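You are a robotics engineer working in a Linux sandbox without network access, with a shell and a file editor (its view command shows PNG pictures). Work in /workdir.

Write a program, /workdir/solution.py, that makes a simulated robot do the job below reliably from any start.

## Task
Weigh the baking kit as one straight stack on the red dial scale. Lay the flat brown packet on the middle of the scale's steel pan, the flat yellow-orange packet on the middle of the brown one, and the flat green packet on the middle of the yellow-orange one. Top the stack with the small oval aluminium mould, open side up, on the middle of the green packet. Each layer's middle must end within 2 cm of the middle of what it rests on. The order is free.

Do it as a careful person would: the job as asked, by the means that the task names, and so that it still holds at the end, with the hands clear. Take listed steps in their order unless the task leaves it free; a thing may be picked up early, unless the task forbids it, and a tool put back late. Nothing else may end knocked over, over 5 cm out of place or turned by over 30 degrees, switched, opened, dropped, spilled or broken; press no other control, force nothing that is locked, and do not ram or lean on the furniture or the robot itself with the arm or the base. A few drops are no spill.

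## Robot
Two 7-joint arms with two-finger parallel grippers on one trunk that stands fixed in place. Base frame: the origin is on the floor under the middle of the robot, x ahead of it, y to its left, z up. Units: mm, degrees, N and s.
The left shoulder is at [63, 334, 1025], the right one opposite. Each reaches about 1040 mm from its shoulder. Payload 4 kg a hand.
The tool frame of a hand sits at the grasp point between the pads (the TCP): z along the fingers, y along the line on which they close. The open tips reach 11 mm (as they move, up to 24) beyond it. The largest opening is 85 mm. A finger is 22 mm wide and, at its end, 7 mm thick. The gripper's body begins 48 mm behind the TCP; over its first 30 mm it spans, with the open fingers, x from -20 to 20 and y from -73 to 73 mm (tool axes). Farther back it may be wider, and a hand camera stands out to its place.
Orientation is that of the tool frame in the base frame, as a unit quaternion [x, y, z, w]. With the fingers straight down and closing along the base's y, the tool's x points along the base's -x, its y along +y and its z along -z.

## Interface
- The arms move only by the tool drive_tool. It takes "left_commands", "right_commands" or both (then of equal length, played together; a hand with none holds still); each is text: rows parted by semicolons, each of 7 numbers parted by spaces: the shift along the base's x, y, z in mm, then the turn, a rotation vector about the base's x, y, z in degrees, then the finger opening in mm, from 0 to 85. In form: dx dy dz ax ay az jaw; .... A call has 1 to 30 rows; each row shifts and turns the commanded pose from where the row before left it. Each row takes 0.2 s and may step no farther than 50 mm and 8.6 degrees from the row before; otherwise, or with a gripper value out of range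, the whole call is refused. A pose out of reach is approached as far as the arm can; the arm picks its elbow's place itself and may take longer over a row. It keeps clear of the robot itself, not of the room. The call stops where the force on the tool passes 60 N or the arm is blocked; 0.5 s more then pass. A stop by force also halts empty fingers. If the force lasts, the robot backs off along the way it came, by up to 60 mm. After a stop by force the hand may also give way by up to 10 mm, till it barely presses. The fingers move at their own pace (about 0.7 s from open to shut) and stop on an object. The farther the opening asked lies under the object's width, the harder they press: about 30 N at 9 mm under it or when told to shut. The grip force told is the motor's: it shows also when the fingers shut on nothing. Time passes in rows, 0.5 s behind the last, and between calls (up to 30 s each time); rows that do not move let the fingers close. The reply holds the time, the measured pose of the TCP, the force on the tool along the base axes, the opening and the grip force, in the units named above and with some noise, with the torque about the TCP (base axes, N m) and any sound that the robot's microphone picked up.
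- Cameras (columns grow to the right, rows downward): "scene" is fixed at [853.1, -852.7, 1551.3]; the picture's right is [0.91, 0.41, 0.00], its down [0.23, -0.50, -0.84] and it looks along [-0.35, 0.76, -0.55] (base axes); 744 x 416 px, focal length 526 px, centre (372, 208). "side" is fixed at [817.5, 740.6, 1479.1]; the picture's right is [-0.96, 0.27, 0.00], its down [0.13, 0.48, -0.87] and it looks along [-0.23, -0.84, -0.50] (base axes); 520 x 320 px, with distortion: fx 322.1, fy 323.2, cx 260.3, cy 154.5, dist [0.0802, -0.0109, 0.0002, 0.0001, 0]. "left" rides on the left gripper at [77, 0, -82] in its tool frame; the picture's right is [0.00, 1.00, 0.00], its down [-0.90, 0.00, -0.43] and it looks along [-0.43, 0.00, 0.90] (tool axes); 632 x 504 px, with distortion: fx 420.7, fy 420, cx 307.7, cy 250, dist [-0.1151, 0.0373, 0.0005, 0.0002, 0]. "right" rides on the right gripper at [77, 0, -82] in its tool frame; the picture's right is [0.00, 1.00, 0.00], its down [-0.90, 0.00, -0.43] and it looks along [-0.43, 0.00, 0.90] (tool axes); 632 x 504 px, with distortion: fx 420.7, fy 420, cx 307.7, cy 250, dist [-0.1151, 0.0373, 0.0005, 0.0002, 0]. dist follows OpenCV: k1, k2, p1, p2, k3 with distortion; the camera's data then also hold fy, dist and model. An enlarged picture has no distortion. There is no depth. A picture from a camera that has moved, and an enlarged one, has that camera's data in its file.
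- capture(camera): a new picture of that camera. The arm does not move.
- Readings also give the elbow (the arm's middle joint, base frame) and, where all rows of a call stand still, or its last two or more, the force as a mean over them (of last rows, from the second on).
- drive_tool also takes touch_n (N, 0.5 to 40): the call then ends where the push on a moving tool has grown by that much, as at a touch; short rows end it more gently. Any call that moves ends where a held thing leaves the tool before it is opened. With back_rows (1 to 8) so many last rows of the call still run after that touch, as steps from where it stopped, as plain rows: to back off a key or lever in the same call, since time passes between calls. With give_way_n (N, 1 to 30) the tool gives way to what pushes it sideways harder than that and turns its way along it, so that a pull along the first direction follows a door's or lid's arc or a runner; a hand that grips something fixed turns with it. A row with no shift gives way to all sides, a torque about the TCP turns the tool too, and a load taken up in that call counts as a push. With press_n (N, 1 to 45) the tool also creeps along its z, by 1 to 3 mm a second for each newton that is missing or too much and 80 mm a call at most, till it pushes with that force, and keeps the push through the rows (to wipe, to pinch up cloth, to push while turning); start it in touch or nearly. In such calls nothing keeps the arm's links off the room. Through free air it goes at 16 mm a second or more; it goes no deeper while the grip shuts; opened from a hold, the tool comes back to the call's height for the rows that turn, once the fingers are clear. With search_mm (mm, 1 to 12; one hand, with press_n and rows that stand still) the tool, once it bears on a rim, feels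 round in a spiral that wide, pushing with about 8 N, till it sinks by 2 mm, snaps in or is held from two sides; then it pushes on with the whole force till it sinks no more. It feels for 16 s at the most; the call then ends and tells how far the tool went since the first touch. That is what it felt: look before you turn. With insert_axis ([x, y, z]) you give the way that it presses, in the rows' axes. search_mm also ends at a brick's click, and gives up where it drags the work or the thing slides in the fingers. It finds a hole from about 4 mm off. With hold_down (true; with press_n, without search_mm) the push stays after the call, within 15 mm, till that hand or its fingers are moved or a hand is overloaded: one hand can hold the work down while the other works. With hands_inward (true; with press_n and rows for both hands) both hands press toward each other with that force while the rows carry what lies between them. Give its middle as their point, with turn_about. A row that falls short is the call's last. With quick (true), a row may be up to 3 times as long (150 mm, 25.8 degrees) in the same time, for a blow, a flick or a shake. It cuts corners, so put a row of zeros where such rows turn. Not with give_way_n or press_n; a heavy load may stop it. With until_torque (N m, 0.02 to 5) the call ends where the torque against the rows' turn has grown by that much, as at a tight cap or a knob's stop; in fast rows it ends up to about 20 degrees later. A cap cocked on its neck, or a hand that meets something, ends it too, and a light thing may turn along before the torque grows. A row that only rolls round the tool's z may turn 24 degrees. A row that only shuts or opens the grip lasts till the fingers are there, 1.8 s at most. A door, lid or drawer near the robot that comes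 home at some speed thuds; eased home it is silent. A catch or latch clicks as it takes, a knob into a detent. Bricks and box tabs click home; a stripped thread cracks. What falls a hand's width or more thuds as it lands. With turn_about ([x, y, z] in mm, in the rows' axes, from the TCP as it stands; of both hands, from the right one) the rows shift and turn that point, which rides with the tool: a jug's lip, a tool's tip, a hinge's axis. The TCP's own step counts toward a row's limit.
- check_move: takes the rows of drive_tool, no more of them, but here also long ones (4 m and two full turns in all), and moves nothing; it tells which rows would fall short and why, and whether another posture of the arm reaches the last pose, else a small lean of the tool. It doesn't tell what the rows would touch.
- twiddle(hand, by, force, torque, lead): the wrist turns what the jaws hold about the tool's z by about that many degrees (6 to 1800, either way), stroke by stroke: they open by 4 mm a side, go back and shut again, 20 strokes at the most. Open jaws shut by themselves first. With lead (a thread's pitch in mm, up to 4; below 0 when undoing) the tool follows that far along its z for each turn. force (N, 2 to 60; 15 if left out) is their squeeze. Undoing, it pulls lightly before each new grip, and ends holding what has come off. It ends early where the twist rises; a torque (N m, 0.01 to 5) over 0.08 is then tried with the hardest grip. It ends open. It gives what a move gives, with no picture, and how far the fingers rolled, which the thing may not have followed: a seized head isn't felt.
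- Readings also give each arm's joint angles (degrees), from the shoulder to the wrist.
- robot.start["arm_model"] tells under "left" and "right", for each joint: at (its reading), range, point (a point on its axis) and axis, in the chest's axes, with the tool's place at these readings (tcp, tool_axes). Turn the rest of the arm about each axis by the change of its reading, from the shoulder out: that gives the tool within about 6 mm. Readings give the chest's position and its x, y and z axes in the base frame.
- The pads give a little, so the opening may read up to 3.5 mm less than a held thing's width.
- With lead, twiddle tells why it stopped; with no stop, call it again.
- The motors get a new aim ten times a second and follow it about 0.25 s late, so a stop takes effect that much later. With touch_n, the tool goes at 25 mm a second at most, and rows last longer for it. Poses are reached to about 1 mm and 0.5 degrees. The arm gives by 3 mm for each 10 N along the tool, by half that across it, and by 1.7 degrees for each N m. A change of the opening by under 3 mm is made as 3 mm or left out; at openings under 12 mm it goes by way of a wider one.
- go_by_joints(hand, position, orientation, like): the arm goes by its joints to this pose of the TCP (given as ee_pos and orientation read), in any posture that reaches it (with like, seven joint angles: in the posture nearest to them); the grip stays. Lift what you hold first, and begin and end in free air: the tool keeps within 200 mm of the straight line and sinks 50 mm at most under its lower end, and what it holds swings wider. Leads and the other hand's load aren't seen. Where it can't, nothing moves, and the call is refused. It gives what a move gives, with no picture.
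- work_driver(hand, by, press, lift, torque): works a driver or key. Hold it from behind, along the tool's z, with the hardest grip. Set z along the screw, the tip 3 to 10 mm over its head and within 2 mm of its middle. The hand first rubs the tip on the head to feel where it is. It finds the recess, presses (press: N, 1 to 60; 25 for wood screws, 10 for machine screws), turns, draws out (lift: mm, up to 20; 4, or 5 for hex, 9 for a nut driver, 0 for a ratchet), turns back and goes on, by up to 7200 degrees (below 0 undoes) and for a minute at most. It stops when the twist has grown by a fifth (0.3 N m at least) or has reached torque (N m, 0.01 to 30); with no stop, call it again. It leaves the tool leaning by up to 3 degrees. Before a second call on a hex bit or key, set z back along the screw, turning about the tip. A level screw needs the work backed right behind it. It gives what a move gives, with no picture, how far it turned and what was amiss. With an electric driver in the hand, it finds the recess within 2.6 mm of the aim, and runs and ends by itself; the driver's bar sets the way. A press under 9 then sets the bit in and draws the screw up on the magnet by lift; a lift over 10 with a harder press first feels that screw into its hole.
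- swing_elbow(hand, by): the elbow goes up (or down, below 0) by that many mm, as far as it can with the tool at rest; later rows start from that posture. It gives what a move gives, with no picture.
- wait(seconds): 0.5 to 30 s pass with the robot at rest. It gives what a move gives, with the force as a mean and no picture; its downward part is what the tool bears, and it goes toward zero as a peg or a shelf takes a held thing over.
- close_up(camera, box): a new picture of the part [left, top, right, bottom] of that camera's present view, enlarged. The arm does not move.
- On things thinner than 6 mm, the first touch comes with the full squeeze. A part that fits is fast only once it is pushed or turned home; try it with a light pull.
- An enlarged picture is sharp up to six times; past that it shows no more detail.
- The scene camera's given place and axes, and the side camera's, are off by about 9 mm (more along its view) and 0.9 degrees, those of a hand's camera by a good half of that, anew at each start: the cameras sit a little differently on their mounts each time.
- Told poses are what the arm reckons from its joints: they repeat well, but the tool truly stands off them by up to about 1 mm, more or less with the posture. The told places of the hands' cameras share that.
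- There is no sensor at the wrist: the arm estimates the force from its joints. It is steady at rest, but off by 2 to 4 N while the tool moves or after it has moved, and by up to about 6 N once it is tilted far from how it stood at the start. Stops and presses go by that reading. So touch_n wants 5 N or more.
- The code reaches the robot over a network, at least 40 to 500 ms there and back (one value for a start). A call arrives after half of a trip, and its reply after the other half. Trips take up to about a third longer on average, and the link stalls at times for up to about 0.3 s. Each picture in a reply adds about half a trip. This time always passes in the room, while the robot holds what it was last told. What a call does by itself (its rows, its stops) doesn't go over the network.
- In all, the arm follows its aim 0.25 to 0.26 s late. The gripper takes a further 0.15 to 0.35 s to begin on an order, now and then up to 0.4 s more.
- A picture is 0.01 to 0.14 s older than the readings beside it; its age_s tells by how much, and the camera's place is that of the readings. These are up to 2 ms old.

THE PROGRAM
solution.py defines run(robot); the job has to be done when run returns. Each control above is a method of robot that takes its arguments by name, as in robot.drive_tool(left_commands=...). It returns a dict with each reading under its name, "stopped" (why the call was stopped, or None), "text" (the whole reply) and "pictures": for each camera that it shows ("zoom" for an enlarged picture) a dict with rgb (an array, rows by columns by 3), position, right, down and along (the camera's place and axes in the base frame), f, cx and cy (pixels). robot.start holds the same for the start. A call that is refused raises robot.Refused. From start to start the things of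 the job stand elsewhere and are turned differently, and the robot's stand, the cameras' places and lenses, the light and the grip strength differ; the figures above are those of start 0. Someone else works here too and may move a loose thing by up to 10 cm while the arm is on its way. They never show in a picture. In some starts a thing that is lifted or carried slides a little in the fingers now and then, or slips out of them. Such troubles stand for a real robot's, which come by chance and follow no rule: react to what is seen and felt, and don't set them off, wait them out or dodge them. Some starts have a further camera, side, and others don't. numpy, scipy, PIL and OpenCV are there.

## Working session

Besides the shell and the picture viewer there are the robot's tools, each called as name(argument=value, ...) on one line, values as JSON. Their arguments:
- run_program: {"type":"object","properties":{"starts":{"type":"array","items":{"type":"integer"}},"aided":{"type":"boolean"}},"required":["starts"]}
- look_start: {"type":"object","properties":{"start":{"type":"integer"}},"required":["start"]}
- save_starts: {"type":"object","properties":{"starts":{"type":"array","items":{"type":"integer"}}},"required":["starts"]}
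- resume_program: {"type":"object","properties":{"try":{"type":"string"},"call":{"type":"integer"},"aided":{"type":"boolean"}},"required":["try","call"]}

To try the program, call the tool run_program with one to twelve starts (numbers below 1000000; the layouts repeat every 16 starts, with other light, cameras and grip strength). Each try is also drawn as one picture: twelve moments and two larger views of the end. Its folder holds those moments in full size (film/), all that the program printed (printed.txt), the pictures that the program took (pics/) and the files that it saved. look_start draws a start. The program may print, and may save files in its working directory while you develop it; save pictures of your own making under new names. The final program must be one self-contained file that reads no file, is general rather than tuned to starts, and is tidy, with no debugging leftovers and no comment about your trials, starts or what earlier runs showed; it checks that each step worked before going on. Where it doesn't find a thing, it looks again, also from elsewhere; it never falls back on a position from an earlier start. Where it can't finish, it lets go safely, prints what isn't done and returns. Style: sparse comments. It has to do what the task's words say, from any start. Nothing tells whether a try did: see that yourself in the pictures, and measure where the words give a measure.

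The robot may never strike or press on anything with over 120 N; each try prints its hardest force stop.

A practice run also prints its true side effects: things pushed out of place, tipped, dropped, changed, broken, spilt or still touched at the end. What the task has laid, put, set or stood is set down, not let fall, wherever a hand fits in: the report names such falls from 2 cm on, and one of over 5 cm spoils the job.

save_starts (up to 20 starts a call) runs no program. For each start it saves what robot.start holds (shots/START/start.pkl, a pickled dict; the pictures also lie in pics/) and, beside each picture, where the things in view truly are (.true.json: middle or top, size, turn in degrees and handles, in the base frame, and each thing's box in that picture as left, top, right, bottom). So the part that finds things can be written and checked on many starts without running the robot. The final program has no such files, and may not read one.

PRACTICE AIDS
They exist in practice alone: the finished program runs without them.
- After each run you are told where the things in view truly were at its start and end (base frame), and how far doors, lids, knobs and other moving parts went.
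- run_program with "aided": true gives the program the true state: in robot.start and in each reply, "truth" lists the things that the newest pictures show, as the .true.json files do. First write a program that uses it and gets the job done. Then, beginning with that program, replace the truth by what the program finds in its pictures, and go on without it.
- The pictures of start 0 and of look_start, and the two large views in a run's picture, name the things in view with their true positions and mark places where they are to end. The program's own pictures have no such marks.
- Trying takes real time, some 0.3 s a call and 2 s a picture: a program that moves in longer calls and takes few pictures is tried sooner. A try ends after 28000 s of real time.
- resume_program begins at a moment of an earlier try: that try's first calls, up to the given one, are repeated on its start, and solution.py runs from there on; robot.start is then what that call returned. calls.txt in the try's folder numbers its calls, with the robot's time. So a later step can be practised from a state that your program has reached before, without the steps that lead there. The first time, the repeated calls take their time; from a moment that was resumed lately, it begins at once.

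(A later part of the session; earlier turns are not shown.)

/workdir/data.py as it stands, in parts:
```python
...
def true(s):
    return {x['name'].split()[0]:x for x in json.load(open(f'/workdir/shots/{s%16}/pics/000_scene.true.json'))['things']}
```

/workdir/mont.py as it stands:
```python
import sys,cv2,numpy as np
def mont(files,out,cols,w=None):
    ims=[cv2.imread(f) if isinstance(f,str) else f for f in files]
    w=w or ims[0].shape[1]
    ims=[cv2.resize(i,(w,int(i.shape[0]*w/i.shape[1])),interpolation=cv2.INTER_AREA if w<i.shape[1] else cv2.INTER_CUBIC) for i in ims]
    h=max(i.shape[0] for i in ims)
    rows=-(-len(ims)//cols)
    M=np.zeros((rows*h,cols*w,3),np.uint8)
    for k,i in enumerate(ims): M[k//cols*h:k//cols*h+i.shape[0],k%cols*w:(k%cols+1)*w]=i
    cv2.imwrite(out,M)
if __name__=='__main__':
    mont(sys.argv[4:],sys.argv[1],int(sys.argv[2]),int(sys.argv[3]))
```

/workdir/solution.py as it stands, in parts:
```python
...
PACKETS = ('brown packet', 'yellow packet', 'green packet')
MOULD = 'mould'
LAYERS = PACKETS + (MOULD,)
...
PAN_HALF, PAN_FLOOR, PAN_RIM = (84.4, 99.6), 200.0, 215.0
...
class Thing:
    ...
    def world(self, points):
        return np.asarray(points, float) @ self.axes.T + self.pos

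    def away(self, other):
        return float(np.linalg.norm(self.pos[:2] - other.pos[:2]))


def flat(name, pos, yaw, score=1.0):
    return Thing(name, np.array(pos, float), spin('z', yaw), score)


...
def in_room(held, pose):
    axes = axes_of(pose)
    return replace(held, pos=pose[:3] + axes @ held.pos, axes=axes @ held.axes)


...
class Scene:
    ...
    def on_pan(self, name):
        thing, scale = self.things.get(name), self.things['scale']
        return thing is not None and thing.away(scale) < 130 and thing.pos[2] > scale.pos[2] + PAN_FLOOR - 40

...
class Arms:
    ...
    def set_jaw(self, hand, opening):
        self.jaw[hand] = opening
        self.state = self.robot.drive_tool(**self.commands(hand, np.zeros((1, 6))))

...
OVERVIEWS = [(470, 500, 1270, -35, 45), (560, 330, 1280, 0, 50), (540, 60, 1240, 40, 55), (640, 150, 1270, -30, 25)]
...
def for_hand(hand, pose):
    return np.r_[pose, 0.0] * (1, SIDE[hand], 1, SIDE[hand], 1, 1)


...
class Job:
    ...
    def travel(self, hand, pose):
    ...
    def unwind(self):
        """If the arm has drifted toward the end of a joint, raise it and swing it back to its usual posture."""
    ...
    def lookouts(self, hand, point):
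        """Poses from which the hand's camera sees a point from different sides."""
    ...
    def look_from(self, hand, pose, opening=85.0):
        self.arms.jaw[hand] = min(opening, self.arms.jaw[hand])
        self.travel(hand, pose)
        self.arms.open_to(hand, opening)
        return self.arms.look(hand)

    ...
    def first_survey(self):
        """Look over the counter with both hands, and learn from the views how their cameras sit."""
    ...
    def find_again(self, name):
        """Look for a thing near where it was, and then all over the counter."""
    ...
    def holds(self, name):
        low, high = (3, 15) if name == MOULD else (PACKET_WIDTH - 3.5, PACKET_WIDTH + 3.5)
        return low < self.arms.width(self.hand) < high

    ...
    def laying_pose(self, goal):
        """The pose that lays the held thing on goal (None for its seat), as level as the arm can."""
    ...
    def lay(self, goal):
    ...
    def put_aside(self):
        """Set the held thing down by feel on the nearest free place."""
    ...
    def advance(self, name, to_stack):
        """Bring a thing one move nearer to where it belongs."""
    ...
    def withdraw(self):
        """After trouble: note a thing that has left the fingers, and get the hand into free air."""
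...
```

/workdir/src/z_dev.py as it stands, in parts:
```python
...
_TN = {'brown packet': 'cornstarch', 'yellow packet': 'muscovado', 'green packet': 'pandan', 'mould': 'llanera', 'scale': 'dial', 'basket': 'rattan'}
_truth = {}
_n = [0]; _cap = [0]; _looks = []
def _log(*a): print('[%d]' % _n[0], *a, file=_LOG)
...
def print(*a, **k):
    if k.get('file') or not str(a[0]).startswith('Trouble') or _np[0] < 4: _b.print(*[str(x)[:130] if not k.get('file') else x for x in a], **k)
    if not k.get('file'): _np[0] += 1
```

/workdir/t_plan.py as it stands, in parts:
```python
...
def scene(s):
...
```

run_program(starts=[37,41,42,43,44,45,46,47], aided=true)

```text
start 37: the program ran to its end; ended at 192 s after 130 calls; force stops 0; side effects: none; picture: runs/012_start37/film.png
truly, at the start (base frame, mm): cornstarch packet middle [644.0, -299.0, 886.0], turned 0.0 degrees; dial scale pan top [810.0, -300.0, 1080.0], turned -90.0 degrees; muscovado packet middle [519.0, -343.0, 886.0], turned 0.0 degrees; pandan packet middle [686.0, -96.0, 886.0], turned 0.0 degrees; llanera mould middle [771.0, 180.0, 916.0], turned 0.0 degrees; rattan basket middle [771.0, 180.0, 933.0], turned -6.0 degrees
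truly, at the end (base frame, mm): cornstarch packet middle [811.0, -299.0, 1086.0], turned 90.0 degrees; dial scale pan top [810.0, -300.0, 1079.0], turned -90.0 degrees; muscovado packet middle [811.0, -300.0, 1098.0], turned 90.0 degrees; pandan packet middle [812.0, -299.0, 1110.0], turned -90.0 degrees; llanera mould middle [813.0, -298.0, 1135.0], turned -1.0 degrees; scale pan middle [810.0, -300.0, 1079.0], slid to 1.2 (shut -3.0, open 24.0); ribbed canister middle [706.0, 660.0, 1004.0], turned 0.0 degrees; dial scale middle [807.0, -300.0, 962.0], turned -90.0 degrees; wooden kitchen sign middle [927.0, 465.0, 1083.0], turned -10.0 degrees; turf mat middle [781.0, 430.0, 886.0], turned 0.0 degrees
truly, parts that move: scale pan slides from -3 (shut) to 24 (open) mm: -0 at the start, -0 to 3.8 on the way, 1.2 at the end
Done: the packets and the mould are stacked on the scale.

start 41: the program ran to its end; ended at 255 s after 164 calls; force stops 0; side effects: none; picture: runs/012_start41/film.png
truly, at the start (base frame, mm): cornstarch packet middle [571.0, -338.0, 886.0], turned 0.0 degrees; dial scale pan top [810.0, -200.0, 1080.0], turned -90.0 degrees; muscovado packet middle [497.0, -168.0, 886.0], turned 0.0 degrees; pandan packet middle [661.0, -47.0, 886.0], turned 0.0 degrees; llanera mould middle [740.0, 386.0, 916.0], turned 0.0 degrees
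truly, at the end (base frame, mm): cornstarch packet middle [810.0, -199.0, 1086.0], turned 90.0 degrees; dial scale pan top [810.0, -200.0, 1079.0], turned -90.0 degrees; muscovado packet middle [810.0, -200.0, 1098.0], turned -90.0 degrees; pandan packet middle [810.0, -196.0, 1110.0], turned -90.0 degrees; llanera mould middle [809.0, -194.0, 1135.0], turned 1.0 degrees; rattan basket middle [740.0, 386.0, 933.0], turned -6.0 degrees; scale pan middle [810.0, -200.0, 1079.0], slid to 1.2 (shut -3.0, open 24.0); turf mat middle [750.0, 636.0, 886.0], turned 0.0 degrees; wooden kitchen sign middle [896.0, 671.0, 1083.0], turned -10.0 degrees; dial scale middle [807.0, -200.0, 962.0], turned -90.0 degrees
truly, parts that move: scale pan slides from -3 (shut) to 24 (open) mm: -0 at the start, -1.5 to 4.1 on the way, 1.2 at the end
Trouble: the right hand did not get there: stopped in row 6 (right hand): the held thing left the tool; the commanded pose is now 
Done: the packets and the mould are stacked on the scale.

start 42: the program ran to its end; ended at 311 s after 179 calls; force stops 0; side effects: none; picture: runs/012_start42/film.png
truly, at the start (base frame, mm): cornstarch packet middle [772.0, -206.0, 886.0], turned 0.0 degrees; dial scale pan top [810.0, -50.0, 1080.0], turned -90.0 degrees; muscovado packet middle [560.0, 61.0, 886.0], turned 0.0 degrees; pandan packet middle [698.0, 215.0, 886.0], turned 0.0 degrees; llanera mould middle [694.0, 430.0, 916.0], turned 0.0 degrees
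truly, at the end (base frame, mm): cornstarch packet middle [810.0, -49.0, 1086.0], turned -90.0 degrees; dial scale pan top [810.0, -50.0, 1079.0], turned -90.0 degrees; muscovado packet middle [810.0, -49.0, 1098.0], turned -90.0 degrees; pandan packet middle [810.0, -47.0, 1110.0], turned -90.0 degrees; llanera mould middle [810.0, -46.0, 1135.0], turned 2.0 degrees; rattan basket middle [694.0, 430.0, 933.0], turned -6.0 degrees; wooden kitchen sign middle [850.0, 715.0, 1083.0], turned -10.0 degrees; turf mat middle [704.0, 680.0, 886.0], turned 0.0 degrees
truly, parts that move: scale pan slides from -3 (shut) to 24 (open) mm: -0 at the start, -0 to 3.9 on the way, 1.2 at the end
Trouble: the fingers did not land on the brown packet
Done: the packets and the mould are stacked on the scale.

start 43: the program ran to its end; ended at 274 s after 171 calls; force stops 0; side effects: none; picture: runs/012_start43/film.png
truly, at the start (base frame, mm): cornstarch packet middle [754.0, -376.0, 886.0], turned 0.0 degrees; dial scale pan top [810.0, -200.0, 1080.0], turned -90.0 degrees; muscovado packet middle [496.0, -218.0, 886.0], turned 0.0 degrees; pandan packet middle [552.0, 47.0, 886.0], turned 0.0 degrees; llanera mould middle [771.0, 280.0, 916.0], turned 0.0 degrees; scale pan middle [810.0, -200.0, 1081.0], slid to -0.0 (shut -3.0, open 24.0)
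truly, at the end (base frame, mm): cornstarch packet middle [810.0, -201.0, 1086.0], turned 90.0 degrees; dial scale pan top [810.0, -200.0, 1079.0], turned -90.0 degrees; muscovado packet middle [811.0, -201.0, 1098.0], turned -90.0 degrees; pandan packet middle [811.0, -201.0, 1110.0], turned -91.0 degrees; llanera mould middle [808.0, -202.0, 1135.0], turned -1.0 degrees; scale pan middle [810.0, -200.0, 1079.0], slid to 1.2 (shut -3.0, open 24.0); ribbed canister middle [706.0, 760.0, 1004.0], turned 0.0 degrees; turf mat middle [781.0, 530.0, 886.0], turned 0.0 degrees; wooden kitchen sign middle [927.0, 565.0, 1083.0], turned -10.0 degrees; rattan basket middle [771.0, 280.0, 933.0], turned -6.0 degrees; ribbed canister middle [811.0, 760.0, 1004.0], turned 0.0 degrees; dial scale middle [807.0, -200.0, 962.0], turned -90.0 degrees
truly, parts that move: scale pan slides from -3 (shut) to 24 (open) mm: -0 at the start, -0 to 4.4 on the way, 1.2 at the end
Trouble: the right hand did not get there: stopped in row 8 (right hand): the held thing left the tool; the commanded pose is now 
Trouble: the left hand did not get there: stopped in row 17 (left hand): the held thing left the tool; the commanded pose is now t
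Done: the packets and the mould are stacked on the scale.

start 44: the program ran to its end; ended at 298 s after 185 calls; force stops 0; side effects: none; picture: runs/012_start44/film.png
truly, at the start (base frame, mm): cornstarch packet middle [707.0, -394.0, 886.0], turned 0.0 degrees; dial scale pan top [810.0, -250.0, 1080.0], turned -90.0 degrees; muscovado packet middle [504.0, -191.0, 886.0], turned 0.0 degrees; pandan packet middle [687.0, -157.0, 886.0], turned 0.0 degrees; llanera mould middle [740.0, 282.0, 916.0], turned 0.0 degrees
truly, at the end (base frame, mm): cornstarch packet middle [810.0, -250.0, 1086.0], turned -90.0 degrees; dial scale pan top [810.0, -250.0, 1079.0], turned -90.0 degrees; muscovado packet middle [811.0, -250.0, 1098.0], turned 90.0 degrees; pandan packet middle [812.0, -249.0, 1110.0], turned -90.0 degrees; llanera mould middle [812.0, -250.0, 1135.0], turned 0.0 degrees; scale pan middle [810.0, -250.0, 1079.0], slid to 1.2 (shut -3.0, open 24.0); turf mat middle [750.0, 532.0, 886.0], turned 0.0 degrees; rattan basket middle [740.0, 282.0, 933.0], turned -6.0 degrees; dial scale middle [807.0, -250.0, 962.0], turned -90.0 degrees
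truly, parts that move: scale pan slides from -3 (shut) to 24 (open) mm: -0 at the start, -0 to 4.1 on the way, 1.2 at the end
Trouble: the right hand did not get there: stopped in row 12 (right hand): the held thing left the tool; the commanded pose is now
Trouble: the right hand did not get there: stopped in row 10 (right hand): the held thing left the tool; the commanded pose is now
Done: the packets and the mould are stacked on the scale.

start 45: the program ran to its end; ended at 251 s after 257 calls; force stops 0; side effects: pandan packet on the floor; pandan packet was dropped, not set down; picture: runs/012_start45/film.png
truly, at the start (base frame, mm): cornstarch packet middle [529.0, -430.0, 886.0], turned 0.0 degrees; dial scale pan top [810.0, -250.0, 1080.0], turned -90.0 degrees; muscovado packet middle [649.0, -187.0, 886.0], turned 0.0 degrees; pandan packet middle [777.0, -28.0, 886.0], turned 0.0 degrees; llanera mould middle [693.0, 230.0, 916.0], turned 0.0 degrees
truly, at the end (base frame, mm): cornstarch packet middle [809.0, -248.0, 1087.0], turned 90.0 degrees; dial scale pan top [810.0, -250.0, 1079.0], turned -90.0 degrees; muscovado packet middle [809.0, -246.0, 1099.0], turned -106.0 degrees; pandan packet middle [464.0, -666.0, 6.0], turned 62.0 degrees; llanera mould middle [693.0, 230.0, 916.0], turned 0.0 degrees; scale pan middle [810.0, -250.0, 1080.0], slid to 0.5 (shut -3.0, open 24.0); eucalyptus bunch middle [974.0, -32.0, 1157.0], turned 1.0 degrees; dial scale middle [807.0, -250.0, 962.0], turned -90.0 degrees
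truly, parts that move: scale pan slides from -3 (shut) to 24 (open) mm: -0 at the start, -0 to 5.3 on the way, 0.5 at the end
Trouble: the right hand did not get there: stopped in row 8 (right hand): the held thing left the tool; the commanded pose is now 
Trouble: the right hand did not get there: stopped in row 16 (right hand): the held thing left the tool; the commanded pose is now
Trouble: the right hand did not get there: stopped in row 6 (right hand): the held thing left the tool; the commanded pose is now 
Trouble: it found no way there; nothing moved
Not done: green packet, mould

start 46: the program ran to its end; ended at 201 s after 140 calls; force stops 0; side effects: none; picture: runs/012_start46/film.png
truly, at the start (base frame, mm): cornstarch packet middle [499.0, -438.0, 886.0], turned 0.0 degrees; dial scale pan top [810.0, -250.0, 1080.0], turned -90.0 degrees; muscovado packet middle [557.0, -220.0, 886.0], turned 0.0 degrees; pandan packet middle [645.0, -41.0, 886.0], turned 0.0 degrees; llanera mould middle [800.0, 230.0, 916.0], turned 0.0 degrees
truly, at the end (base frame, mm): cornstarch packet middle [810.0, -250.0, 1086.0], turned 90.0 degrees; dial scale pan top [810.0, -250.0, 1079.0], turned -90.0 degrees; muscovado packet middle [808.0, -249.0, 1098.0], turned -90.0 degrees; pandan packet middle [808.0, -250.0, 1110.0], turned -90.0 degrees; llanera mould middle [808.0, -253.0, 1135.0], turned -2.0 degrees; scale pan middle [810.0, -250.0, 1079.0], slid to 1.2 (shut -3.0, open 24.0); ribbed canister middle [735.0, 710.0, 1004.0], turned 0.0 degrees; dial scale middle [807.0, -250.0, 962.0], turned -90.0 degrees; turf mat middle [810.0, 480.0, 886.0], turned 0.0 degrees; ribbed canister middle [840.0, 710.0, 1004.0], turned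 0.0 degrees; wooden kitchen sign middle [956.0, 515.0, 1083.0], turned -10.0 degrees
truly, parts that move: scale pan slides from -3 (shut) to 24 (open) mm: -0 at the start, -0 to 4.7 on the way, 1.2 at the end
Done: the packets and the mould are stacked on the scale.

start 47: the program ran to its end; ended at 3237 s after 1764 calls; force stops 0; side effects: llanera mould tipped; picture: runs/012_start47/film.png
truly, at the start (base frame, mm): cornstarch packet middle [537.0, -248.0, 886.0], turned 0.0 degrees; dial scale pan top [810.0, -300.0, 1080.0], turned -90.0 degrees; muscovado packet middle [615.0, -251.0, 886.0], turned 0.0 degrees; pandan packet middle [665.0, 36.0, 886.0], turned 0.0 degrees; llanera mould middle [740.0, 305.0, 916.0], turned 0.0 degrees
truly, at the end (base frame, mm): cornstarch packet middle [812.0, -300.0, 1086.0], turned -90.0 degrees; dial scale pan top [810.0, -300.0, 1079.0], turned -90.0 degrees; muscovado packet middle [814.0, -300.0, 1099.0], turned 90.0 degrees; pandan packet middle [814.0, -301.0, 1111.0], turned -90.0 degrees; llanera mould middle [766.0, 232.0, 935.0], turned 2.0 degrees; scale pan middle [810.0, -300.0, 1080.0], slid to 0.8 (shut -3.0, open 24.0); dial scale middle [807.0, -300.0, 962.0], turned -90.0 degrees; wooden kitchen sign middle [896.0, 590.0, 1083.0], turned -10.0 degrees; turf mat middle [750.0, 555.0, 886.0], turned 0.0 degrees; rattan basket middle [740.0, 305.0, 933.0], turned -6.0 degrees; ribbed canister middle [675.0, 785.0, 1004.0], turned 0.0 degrees; ribbed canister middle [780.0, 785.0, 1004.0], turned 0.0 degrees
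truly, parts that move: scale pan slides from -3 (shut) to 24 (open) mm: -0 at the start, -0 to 4.1 on the way, 0.8 at the end
Trouble: the left hand did not get there: stopped in row 11 (left hand): the held thing left the tool; the commanded pose is now t
Trouble: the mould is not to be seen
Trouble: the mould is not to be seen
Trouble: no hand can get at the mould
Not done: mould
```

```bash
cd /workdir; grep -E "PLAN|TROUBLE|ROUTE|HELD|left the tool|>> (find|put|sw)|RELOC.*False|NOTE green" runs/012_start45/log.txt | sed -E 's/ yaw [-0-9.]+ lean/ lean/; s/ packet//g; s/ F \[[^]]*\]//' | cut -c1-165 | sed -n '20,85p'
```

```text
[66] HELD yellow [ 809.8 -249.7 1103.6] lean 4.2 s0.84 ERR [ 2.2 -1.8  7.6] yaw -0.4 truetilt 9 local [-8.3  0.7 19.5]
[72] PLAN ('green', True) drag right c57 [-0.  -2.6 38.9 90.  30.   0. ] 26.0 -90.23621129394398 (array([628. , -28.4, 880. ]), -90.23621129394398)
[72] ROUTE [[690.0, -65.0, 1194.0, -0.0, 30.0, 0.0], [775.0, -28.0, 974.0, -0.0, 30.0, 0.0]]
[75] NOTE green [777.8 -28.5 878.3] lean 0.1 s1.00 ERR [ 0.8 -0.5 -1.7] yaw -0.1 truetilt 0
[83] NOTE green [630.5 -28.6 878.4] lean 0.1 s1.00 ERR [ 0.5 -0.6 -1.6] yaw 0.0 truetilt 0
[83] PLAN ('green', True) stack right c2 [-6.4  0.  23.7  0.  42.   0. ] 74.0 90.01222644640286 None
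[83] ROUTE [[631.0, -35.0, 959.0, 90.0, 42.0, 0.0]]
[86] NOTE green [630.3 -26.8 878.8] lean 0.1 s1.00 ERR [ 0.2  1.2 -1.2] yaw 0.1 truetilt 0
[92] HELD green [630.9 -25.9 933.4] lean 2.5 s0.86 ERR [ 0.9  0.8 -1.6] yaw 0.3 truetilt 1 local [-11.5   0.7  23. ]
[92] ROUTE [[673.0, -211.0, 1240.0, -16.0, 40.0, -0.0]]
[94]    drive r [ 645.8  -97.7 1060.3   52.2   41.5    0. ] w 48.5 0.1 q [-20, 31, -45, 86, -4, 36, 40] t 152.4  stopped in row 8 (right hand): the held thing left t
[94] TROUBLE the right hand did not get there: stopped in row 8 (right hand): the held thing left the tool; the commanded pose is now the measured one
[96] >> find_again ['green']
[96] ROUTE [[595.0, -116.0, 1076.0, 22.0, 32.0, 0.0]]
[100] NOTE green [639.1 -79.6 877.7] lean 0.5 s1.00 ERR [ 0.2 -0.6 -2.3] yaw 0.1 truetilt 0
[100] PLAN ('green', True) stack right c1 [-6.4  0.  23.7  0.  42.   0. ] 74.0 66.10955135539353 None
[100] ROUTE [[637.0, -85.0, 959.0, 66.0, 42.0, 0.0]]
[103] NOTE green [630.3 -62.5 878.3] lean 0.5 s1.00 ERR [  8.3 -13.5  -1.7] yaw 0.2 truetilt 0
[103] PLAN ('green', True) stack right c1 [-6.4  0.  23.7  0.  42.   0. ] 74.0 66.16768068268098 None
[103] ROUTE [[628.0, -68.0, 959.0, 66.0, 42.0, 0.0]]
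[106] NOTE green [614.7 -33.2 878.2] lean 0.0 s1.00 ERR [ 0.7  0.8 -1.8] yaw 0.1 truetilt 0
[106] PLAN ('green', True) stack right c1 [-6.4  0.  23.7  0.  42.   0. ] 74.0 66.09019299306955 None
[106] ROUTE [[612.0, -39.0, 959.0, 66.0, 42.0, 0.0]]
[109] NOTE green [614.2 -32.9 878.6] lean 0.1 s1.00 ERR [ 0.2  1.1 -1.4] yaw -0.0 truetilt 0
[115] HELD green [614.2 -34.1 934.7] lean 0.3 s0.84 ERR [ 1.1  0.9 -0.3] yaw -0.3 truetilt 0 local [-11.8   0.6  21.6]
[115] ROUTE [[673.0, -212.0, 1238.0, -15.0, 42.0, 0.0]]
[117]    drive r [ 671.5 -211.  1238.5  -15.1   41.5    0.4] w 48.5 0.1 q [23, 19, 1, 62, 26, 66, -41] t 175.4  stopped in row 16 (right hand): the held thing left t
[117] TROUBLE the right hand did not get there: stopped in row 16 (right hand): the held thing left the tool; the commanded pose is now the measured one
[119] >> find_again ['green']
[119] ROUTE [[618.0, -224.0, 1076.0, 11.0, 32.0, 0.0]]
[123] NOTE green [ 682.8 -215.5  878.5] lean 0.5 s1.00 ERR [ 0.8 -0.6 -1.5] yaw -0.5 truetilt 0
[123] PLAN ('green', True) stack right c1 [-6.4  0.  23.7  0.  42.   0. ] 74.0 -22.464890072260754 None
[123] ROUTE [[677.0, -213.0, 958.0, -22.0, 42.0, 0.0]]
[126] NOTE green [ 683.4 -216.8  878.3] lean 0.2 s1.00 ERR [ 1.4 -1.8 -1.7] yaw -0.5 truetilt 0
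[132] HELD green [ 683.  -217.1  928.3] lean 3.9 s0.89 ERR [ 0.6 -1.  -1.7] yaw 0.1 truetilt 2 local [-15.3   0.5  26.5]
[132] ROUTE [[608.0, -220.0, 1019.0, -16.0, 38.0, -0.0], [672.0, -211.0, 1244.0, -16.0, 38.0, -0.0]]
[135] HELD green [ 676.  -212.8 1208.9] lean 0.9 s0.91 ERR [ 0.1 -0.9 -2.1] yaw 0.3 truetilt 2 local [-18.2   0.8  30.1]
[135] ROUTE [[804.0, -247.0, 1179.0, -16.0, 39.0, -0.0]]
[137]    drive r [ 784.4 -242.8 1188.   -15.9   38.9   -0.6] w 47.5 0.1 q [26, 37, 32, 43, -4, 67, -22] t 197.7  stopped in row 6 (right hand): the held thing left t
[137] TROUBLE the right hand did not get there: stopped in row 6 (right hand): the held thing left the tool; the commanded pose is now the measured one
[139] >> find_again ['green']
[139] ROUTE [[660.0, -261.0, 1256.0, 7.0, 45.0, 0.0]]
[143] RELOC green False
[143] ROUTE [[708.0, -348.0, 1256.0, 52.0, 45.0, 0.0]]
[146] RELOC green False
[146] ROUTE [[686.0, -165.0, 1256.0, -38.0, 45.0, 0.0]]
[149] RELOC green False
[149] ROUTE [[470.0, -500.0, 1270.0, 35.0, 45.0, 0.0]]
[152] ROUTE [[560.0, -330.0, 1280.0, -0.0, 50.0, 0.0]]
[155] ROUTE [[540.0, -60.0, 1240.0, -40.0, 55.0, 0.0]]
[158] ROUTE [[640.0, -150.0, 1270.0, 30.0, 25.0, 0.0]]
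[161] ROUTE [[660.0, -261.0, 1256.0, 7.0, 45.0, 0.0]]
[164] ROUTE [[708.0, -348.0, 1256.0, 52.0, 45.0, 0.0]]
[167] ROUTE [[686.0, -165.0, 1256.0, -38.0, 45.0, 0.0]]
[170] ROUTE [[600.0, -470.0, 1240.0, -0.0, 22.0, 0.0]]
[172] ROUTE [[470.0, 500.0, 1270.0, -35.0, 45.0, 0.0]]
[175] ROUTE [[560.0, 330.0, 1280.0, 0.0, 50.0, 0.0]]
[178] ROUTE [[540.0, 60.0, 1240.0, 40.0, 55.0, 0.0]]
[181] ROUTE [[640.0, 150.0, 1270.0, -30.0, 25.0, 0.0]]
[184] ROUTE [[617.0, -108.0, 1286.0, -39.0, 55.0, 0.0]]
[187] ROUTE [[518.0, 80.0, 1129.0, -38.0, 55.0, 0.0], [600.0, -108.0, 1240.0, 0.0, 22.0, 0.0]]
[188] TROUBLE the left hand did not get there: out of reach
[188] >> swing
[188] ROUTE [[518.0, 80.0, 1129.0, -38.0, 55.0, 0.0], [600.0, -108.0, 1240.0, 0.0, 22.0, 0.0]]
[189] TROUBLE the left hand did not get there: out of reach
[189] >> swing
```

View /workdir/runs/012_start47/film.png

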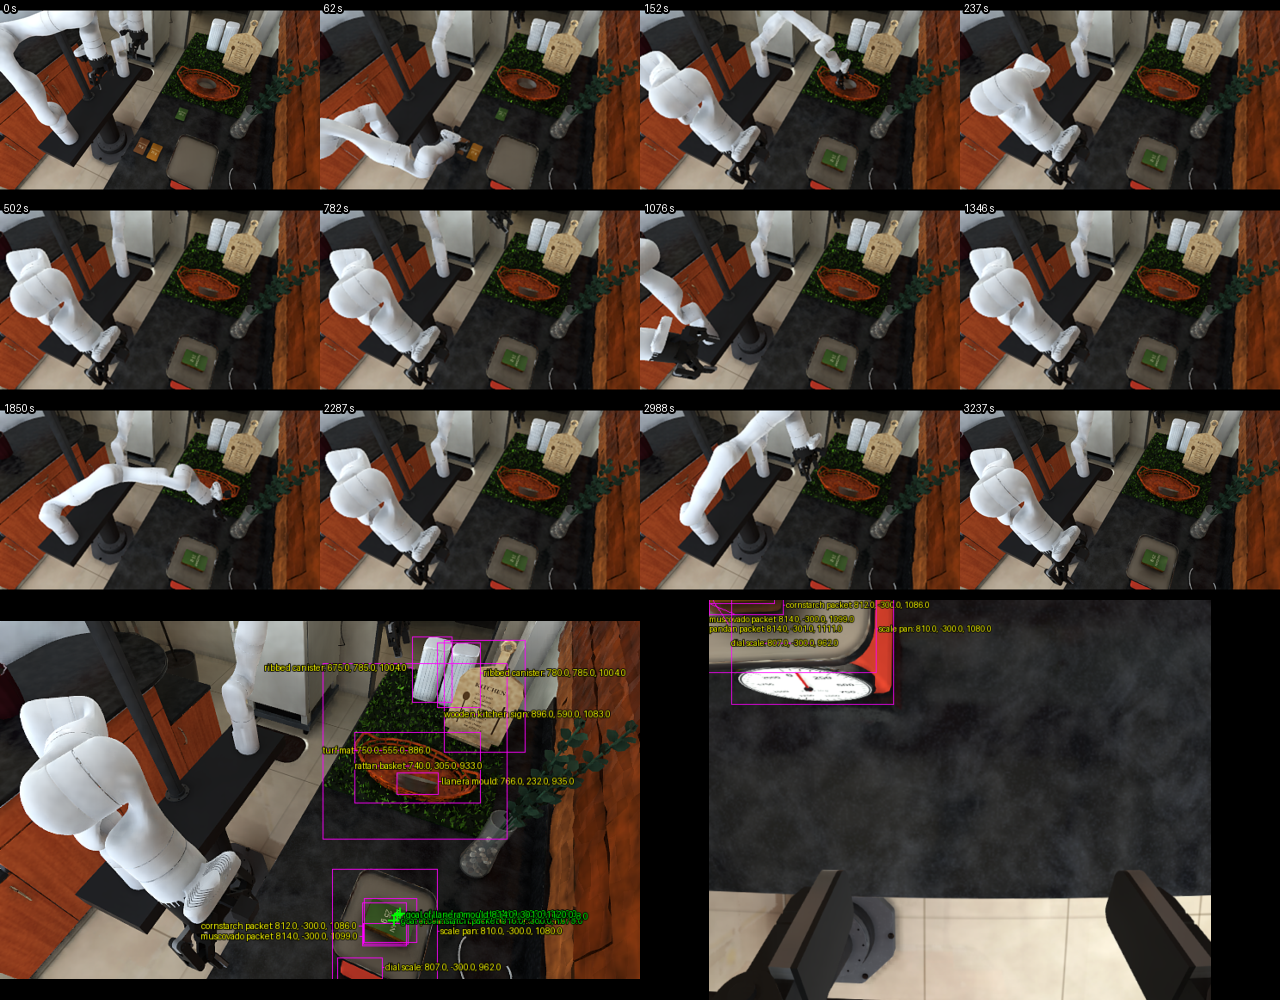

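```bash
cd /workdir && grep -E "^\[(13[2-9]|14[0-6])\]" runs/012_start45/log.txt | cut -c1-250 | grep -E "drive|HELD"; sed -n '134,146p' runs/012_start45/calls.txt | cut -c1-200; ls runs/012_start45/pics | tr '\n' ' ' | sed 's/[0-9]*_[a-z]*.json//g'; ls runs/012_start45/film; cd runs/012_start45/pics; python3 /workdir/mont.py /workdir/v/a.png 3 460 $(ls *.png | awk -F_ '$1>=131 && $1<=160' | head -9)
```

```text
[132] HELD green packet [ 683.  -217.1  928.3] yaw -21.9 lean 3.9 s0.89 ERR [ 0.6 -1.  -1.7] yaw 0.1 truetilt 2 local [-15.3   0.5  26.5]
[134]    drive r [ 672.2 -210.6 1243.8  -15.9   38.1   -0.5] w 55.1 20.5 F [-0.5, 2.3, -2.4] q [41, 23, 36, 56, 4, 71, -28] t 195.6   
[135] HELD green packet [ 676.  -212.8 1208.9] yaw -15.7 lean 0.9 s0.91 ERR [ 0.1 -0.9 -2.1] yaw 0.3 truetilt 2 local [-18.2   0.8  30.1]
[137]    drive r [ 784.4 -242.8 1188.   -15.9   38.9   -0.6] w 47.5 0.1 F [1.3, 0.2, -2.8] q [26, 37, 32, 43, -4, 67, -22] t 197.7  stopped in row 6 (right hand): the held thing left the tool; the commanded pose is now the measured one 
[138]    drive r [ 784.3 -242.8 1188.   -15.9   39.    -0.6] w 47.5 0.0 F [1.4, 1.9, -2.2] q [27, 37, 32, 43, -4, 67, -22] t 198.5   ['heard: thud']
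[139]    drive r [ 784.3 -242.8 1188.   -15.9   39.    -0.6] w 74.2 0.1 F [1.4, 2.0, -2.1] q [27, 37, 32, 43, -4, 67, -22] t 199.8   ['heard: thud, thud']
[141]    drive r [ 660.3 -261.4 1254.9    7.2   44.7   -0.1] w 74.2 0.1 F [-0.9, 3.4, -0.3] q [24, 10, 23, 74, -8, 52, 7] t 202.0   
[142]    drive r [ 659.2 -260.9 1254.9    7.2   44.7   -0.1] w 85.1 0.1 F [-1.4, 2.7, -1.2] q [24, 10, 23, 74, -8, 52, 6] t 204.0   
[145]    drive r [ 708.4 -348.4 1255.8   51.7   45.2    0.1] w 85.1 0.2 F [-2.1, 1.3, 0.3] q [-21, 37, 0, 32, -42, 93, 63] t 206.6   
134 195.6 s drive_tool
135 195.7 s capture
136 195.9 s check_move
137 197.7 s drive_tool
138 198.5 s drive_tool
139 199.8 s drive_tool
140 199.9 s check_move
141 202.0 s drive_tool
142 204.0 s drive_tool
143 204.0 s capture
144 204.5 s check_move
145 206.6 s drive_tool
146 206.6 s capture
 000_left.png  000_right.png  000_scene.png  000_side.png  005_right.png  008_right.png  012_right.png  015_right.png  019_left.png  022_left.png  025_left.png  029_left.png  035_right.png  043_right.png  047_right.png  050_right.png  052_right.png  057_right.png  061_right.png  068_right.png  072_right.png  075_right.png  077_right.png  080_right.png  087_right.png  091_right.png  100_right.png  104_right.png  111_right.png  120_right.png  123_right.png  126_right.png  129_right.png  136_right.png  145_right.png  148_right.png  155_right.png  158_right.png  167_right.png  170_right.png  174_right.png  177_right.png  180_right.png  183_right.png  187_right.png  190_right.png  193_right.png  196_right.png  202_left.png  205_left.png  208_left.png  211_left.png  214_left.png 00_0s.png
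01_19s.png
02_33s.png
03_68s.png
04_88s.png
05_103s.png
06_123s.png
07_140s.png
08_167s.png
09_198s.png
10_223s.png
11_251s.png
```

```bash
cd /workdir/runs/012_start45 && python3 /workdir/mont.py /workdir/v/a.png 2 640 pics/145_right.png pics/155_right.png film/09_198s.png film/10_223s.png
```

```text
(no output)
```

View /workdir/v/a.png

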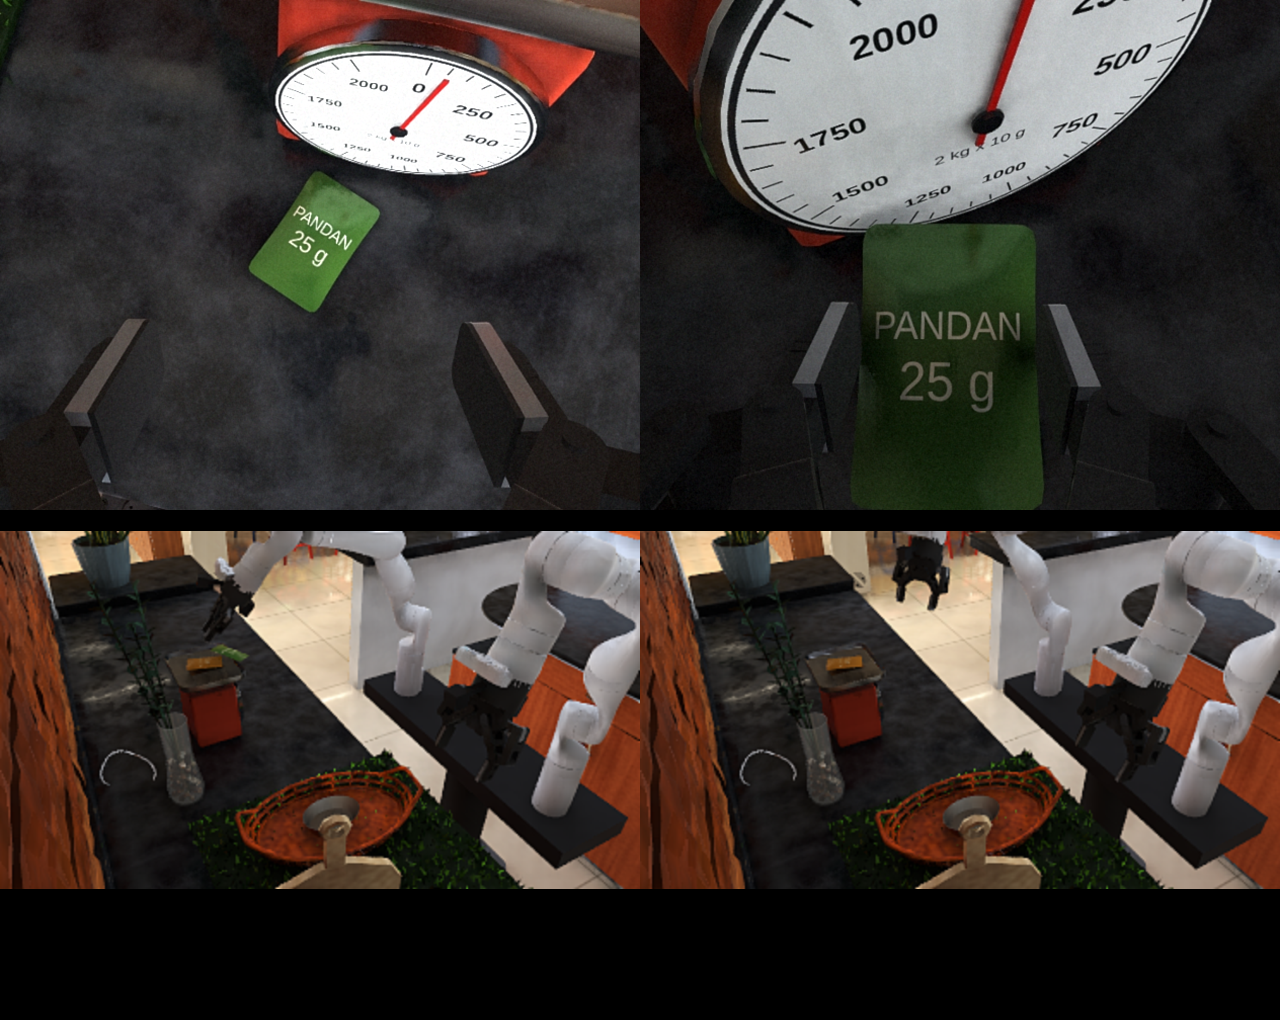

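```bash
cd /workdir && grep -E "PLAN|TROUBLE|ROUTE|HELD|left the tool|>> (find|put|sw)|RELOC.*False|NOTE mou" runs/012_start47/log.txt | sed -E 's/ packet//g; s/ F \[[^]]*\]//' | cut -c1-165 | grep -A16 "PLAN ('mould" | head -18; cd runs/012_start47/pics; ls *.png | sed -n '33,52p' | tr '\n' ' '; python3 /workdir/mont.py /workdir/v/a.png 3 460 $(ls *.png | sed -n '34,42p')
```

```text
[91] PLAN ('mould', True) shift left c83 [ -4.9 -41.6  36.3   0.   28.   13.7] 36.0 -0.3444244968052533 (array([762. ,  -4. , 879.6]), -45.00000000000001)
[91] ROUTE [[600.0, -470.0, 1240.0, -0.0, 22.0, 0.0]]
[93] ROUTE [[735.0, 250.0, 987.0, -0.0, 28.0, 14.0]]
[96] NOTE mould [740.5 304.5 895.6] yaw -1.3 lean 1.2 s1.00 ERR [ 0.1 -0.4 -1.9] yaw -1.3 truetilt 0
[102] HELD mould [741.3 304.7 948.3] yaw -0.1 lean 0.4 s0.91 ERR [ 0.3 -0.2 -3.2] yaw -0.1 truetilt 1 local [-17.9 -31.3  46.2]
[102] ROUTE [[735.0, 263.0, 1049.0, -1.0, 28.0, 13.0], [728.0, -29.0, 1020.0, -46.0, 28.0, 14.0], [728.0, -29.0, 960.0, -46.0, 28.0, 14.0]]
[104]    drive l [ 730.2  109.5 1032.9  -25.1   27.8   13.7] w 0.0 31.6 q [10, 39, -26, 65, 37, 55, -14] t 164.9  stopped in row 11 (left hand): the held thing left 
[104] TROUBLE the left hand did not get there: stopped in row 11 (left hand): the held thing left the tool; the commanded pose is now the measured one
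[106] >> find_again ['mould']
[106] ROUTE [[695.0, 161.0, 1107.0, -15.0, 32.0, 0.0]]
[110] RELOC mould False
[110] ROUTE [[701.0, 115.0, 1107.0, 30.0, 32.0, 0.0]]
[113] RELOC mould False
[113] ROUTE [[723.0, 197.0, 1107.0, -60.0, 32.0, 0.0]]
[116] RELOC mould False
[116] ROUTE [[470.0, 500.0, 1270.0, -35.0, 45.0, 0.0]]
[119] ROUTE [[560.0, 330.0, 1280.0, 0.0, 50.0, 0.0]]
1021_right.png 1024_right.png 1027_right.png 1036_left.png 1039_left.png 103_right.png 1042_left.png 1045_left.png 1048_left.png 1056_left.png 1059_left.png 105_right.png 1062_left.png 1065_left.png 1068_left.png 1071_left.png 1079_right.png 1082_right.png 1085_right.png 1088_right.png 
```

View /workdir/v/a.png

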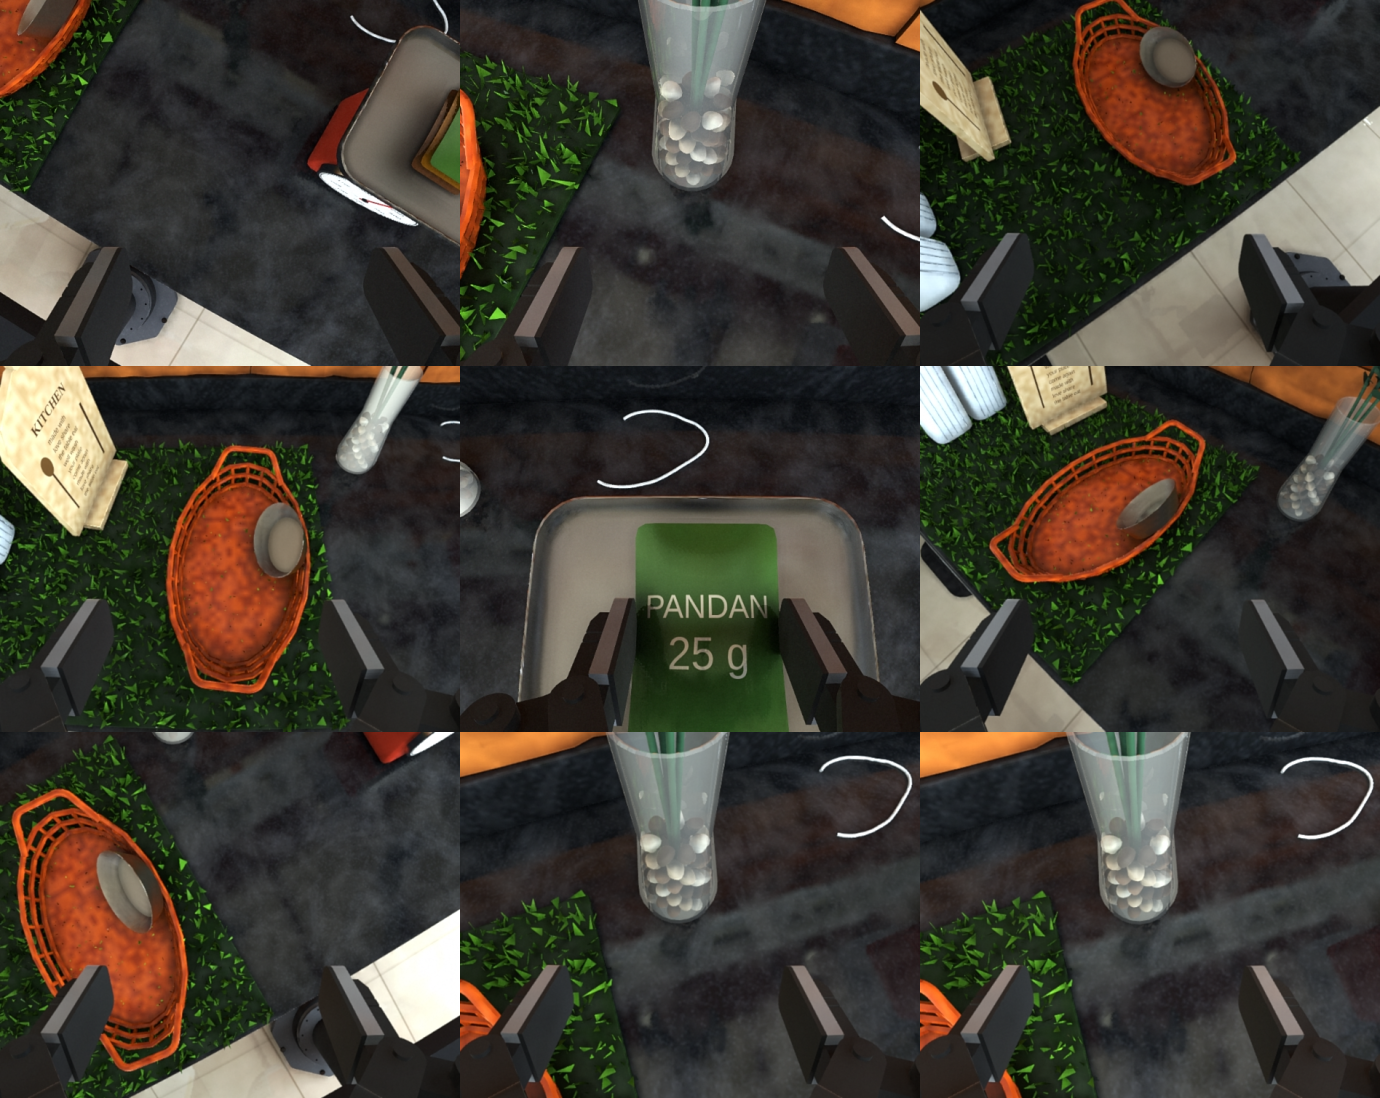

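```bash
cd /workdir && python3 - <<'EOF'
import json,glob,pickle
seen={}
for s in range(16):
    T={}
    for f in glob.glob(f'shots/{s}/pics/*.true.json')+glob.glob(f'shots/{s+16}/pics/*.true.json'):
        for t in json.load(open(f))['things']: T[t['name']]=t; seen[t['name']]=t
    print(s,{k.split()[0]:[round(v) for v in t.get('centre',t.get('top'))[:2]] for k,t in T.items() if 'packet' not in k})
for k,t in seen.items(): print({a:b for a,b in t.items() if a!='box'})
EOF
grep -hoE "(vase|eucalyptus|glass|cord|cable|string)[a-z ]* middle [^;]*" runs/*/printed.txt | sort | uniq -c | head; cat runs/012_start45/printed.txt | head -5 | cut -c1-200; ls runs/012_start45/pics | grep -c true
```

```text
0 {'dial': [810, -250], 'llanera': [801, 230]}
1 {'dial': [810, -200], 'llanera': [740, 374]}
2 {'dial': [810, -250], 'llanera': [740, 357]}
3 {'dial': [810, -200], 'llanera': [789, 280]}
4 {'dial': [810, -250], 'llanera': [740, 308]}
5 {'dial': [810, -300], 'llanera': [771, 180], 'scale': [810, -300]}
6 {'dial': [810, -250], 'llanera': [671, 230], 'rattan': [671, 230]}
7 {'dial': [810, -200], 'llanera': [740, 320]}
8 {'dial': [810, -250], 'llanera': [740, 272]}
9 {'dial': [810, -200], 'llanera': [740, 386]}
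10 {'dial': [810, -50], 'llanera': [694, 430]}
11 {'dial': [810, -200], 'llanera': [771, 280]}
12 {'dial': [810, -250], 'llanera': [740, 282]}
13 {'dial': [810, -250], 'llanera': [693, 230]}
14 {'dial': [810, -250], 'llanera': [800, 230]}
15 {'dial': [810, -300], 'llanera': [740, 305], 'scale': [810, -300]}
{'name': 'cornstarch packet', 'centre': [537.0, -248.0, 886.0], 'size': [55.0, 83.0, 12.0], 'yaw': 0.0, 'tilt': 0, 'foot_top_z': [880.0, 892.0]}
{'name': 'dial scale pan', 'top': [810.0, -300.0, 1080.0], 'size': [170.0, 140.0], 'yaw': -90.0}
{'name': 'muscovado packet', 'centre': [615.0, -251.0, 886.0], 'size': [55.0, 83.0, 12.0], 'yaw': 0.0, 'tilt': 0, 'foot_top_z': [880.0, 892.0]}
{'name': 'pandan packet', 'centre': [665.0, 36.0, 886.0], 'size': [55.0, 83.0, 12.0], 'yaw': 0.0, 'tilt': 0, 'foot_top_z': [880.0, 892.0]}
{'name': 'llanera mould', 'centre': [740.0, 305.0, 916.0], 'size': [133.0, 92.0, 37.0], 'yaw': 0.0, 'tilt': 0, 'foot_top_z': [898.0, 935.0]}
{'name': 'scale pan', 'centre': [810.0, -300.0, 1081.0], 'moves': 'slides', 'axis': [0.0, 0.0, -1.0], 'now': -0.0, 'shut_open': [-3.0, 24.0]}
{'name': 'rattan basket', 'centre': [671.0, 230.0, 933.0], 'size': [415.0, 232.0, 82.0], 'yaw': -6.0, 'tilt': 0, 'foot_top_z': [892.0, 974.0]}
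Trouble: the right hand did not get there: stopped in row 8 (right hand): the held thing left the tool; the commanded pose is now 
Trouble: the right hand did not get there: stopped in row 16 (right hand): the held thing left the tool; the commanded pose is now
Trouble: the right hand did not get there: stopped in row 6 (right hand): the held thing left the tool; the commanded pose is now 
Trouble: it found no way there; nothing moved
Not done: green packet, mould
0
```

```bash
cd /workdir && cat > src/y_collect.py <<'EOF'

# ======== dev: release things over awkward spots and photograph how they land
import random as _random
def _risky(job, name, rng):
    sc = job.scene; S = sc.things['scale'].pos; L = sc.level; U = rng.uniform
    kinds = ['rim', 'rim', 'stack', 'stack', 'high'] + (['basket'] * 4 + ['mat'] if name == MOULD else ['packet'])
    kind = rng.choice(kinds)
    top = max([L + PAN_RIM] + [t.pos[2] + 12 for n, t in sc.things.items() if n in PACKETS and n != name and sc.on_pan(n)])
    if kind == 'rim': p = (S[0] - 85 + U(-30, 30), S[1] + U(-40, 40), top + U(20, 50))
    elif kind == 'stack': p = (S[0] + U(-60, 5), S[1] + U(-25, 25), top + U(20, 50))
    elif kind == 'high': p = (U(610, 670), S[1] + U(-50, 150), L + U(150, 290))
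    elif kind == 'packet':
        o = rng.choice([t for n, t in sc.things.items() if n in PACKETS and n != name]); p = (o.pos[0] + U(-40, 40), o.pos[1] + U(-30, 30), max(o.pos[2], top if sc.on_pan(o.name) else 0) + U(40, 120))
    else:
        B = sc.things['basket']; a = math.radians(U(-130, -80)); d = U(-50, 35) if kind == 'basket' else U(40, 90)
        p = B.world(((190 + d) * math.cos(a) * (1 if abs(B.yaw) < 45 else 1), (116 + d) * math.sin(a), 82 + U(20, 70)))
    return kind, np.array(p)
def _drop(job, rng):
    name = job.held.name
    for _ in range(30):
        kind, p = _risky(job, name, rng)
        for yaw in (rng.uniform(-25, 25), 45, -45, 90, -90):
            pose = job.laying_pose(flat(name, p, yaw))
            if pose is not None: break
        else: continue
        try: job.travel(job.hand, pose)
        except Trouble:
            if not job.holds(name): return 'natural'
            continue
        _log('DROP', name, kind, p)
        job.arms.set_jaw(job.hand, 74 if name in PACKETS else 36); job.arms.set_jaw(job.hand, 74 if name in PACKETS else 36)
        return kind
def _collect(robot):
    job = Job(robot); job.first_survey(); rng = _random.Random(int(abs(job.arms.corrections['left'][0][0]) * 1e6)); out = []
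    intact = True
    class Dropped(Exception): pass
    for name in LAYERS:
        keep = intact and name != MOULD and rng.random() < 0.55
        if not keep:
            def go(*a):
                raise Dropped(_drop(job, rng))
            job.stack = go
            job.lay = go if name in PACKETS or rng.random() < 0.5 else (lambda goal: Job.lay(job, goal))
        else: job.__dict__.pop('stack', None); job.__dict__.pop('lay', None)
        for _ in range(7):
            try:
                job.unwind()
                if name in job.doubtful: job.find_again(name)
                job.advance(name, True)
                if job.scene.on_pan(name): break
            except Dropped as e:
                intact = False
                t = in_room(job.held, job.arms.pose(job.hand)); job.held = None
                S = job.things['scale']; over = t.away(S) < 130 and t.pos[2] > job.scene.level + 180
                pts = [np.r_[t.pos[:2], job.scene.level + 20]] if not over else [S.pos + (0, 0, 220), np.r_[S.pos[0] - 150, t.pos[1], job.scene.level + 20]]
                rec = dict(name=name, kind=str(e), at=t.pos, caps=[], things=dict(job.things), level=job.scene.level, truth=None, corr=job.arms.corrections)
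                job.things[name] = flat(name, (*t.pos[:2], job.scene.level + 200 * over), 0)
                try:
                    for pose in [p for pt in pts for p in job.lookouts(job.hand, pt)] + [for_hand(job.hand, p) for p in OVERVIEWS[1:]]:
                        job.look_from(job.hand, pose); rec['caps'].append((_cap[0], job.hand)); rec['truth'] = _truth.get(_TN[name]) or rec['truth']
                except (Trouble, robot.Refused): pass
                _log('LANDED', name, e, rec['truth'] and {k: rec['truth'].get(k) for k in ('centre', 'tilt', 'yaw')})
                if rec['truth']: job.things[name] = flat(name, np.array(rec['truth']['centre']) - (0, 0, 6 if name in PACKETS else 10), (rec['truth'].get('yaw') or 0) + 90 * (name in PACKETS))
                out.append(rec); _pickle.dump([{**r, 'things': {n: (t.pos, t.axes) for n, t in r['things'].items()}} for r in out], open('drops.pkl', 'wb'))
                break
            except (Trouble, robot.Refused):
                with contextlib.suppress(Trouble, robot.Refused):
                    job.withdraw()
                    if job.held: job.put_aside()
                if _n[0] > 330: return
    print('collected', len(out))
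_run = _collect
EOF
cat src/[a-e]_*.py src/z_dev.py src/y_collect.py > solution.py && python3 -m py_compile solution.py
```

```text
(no output)
```

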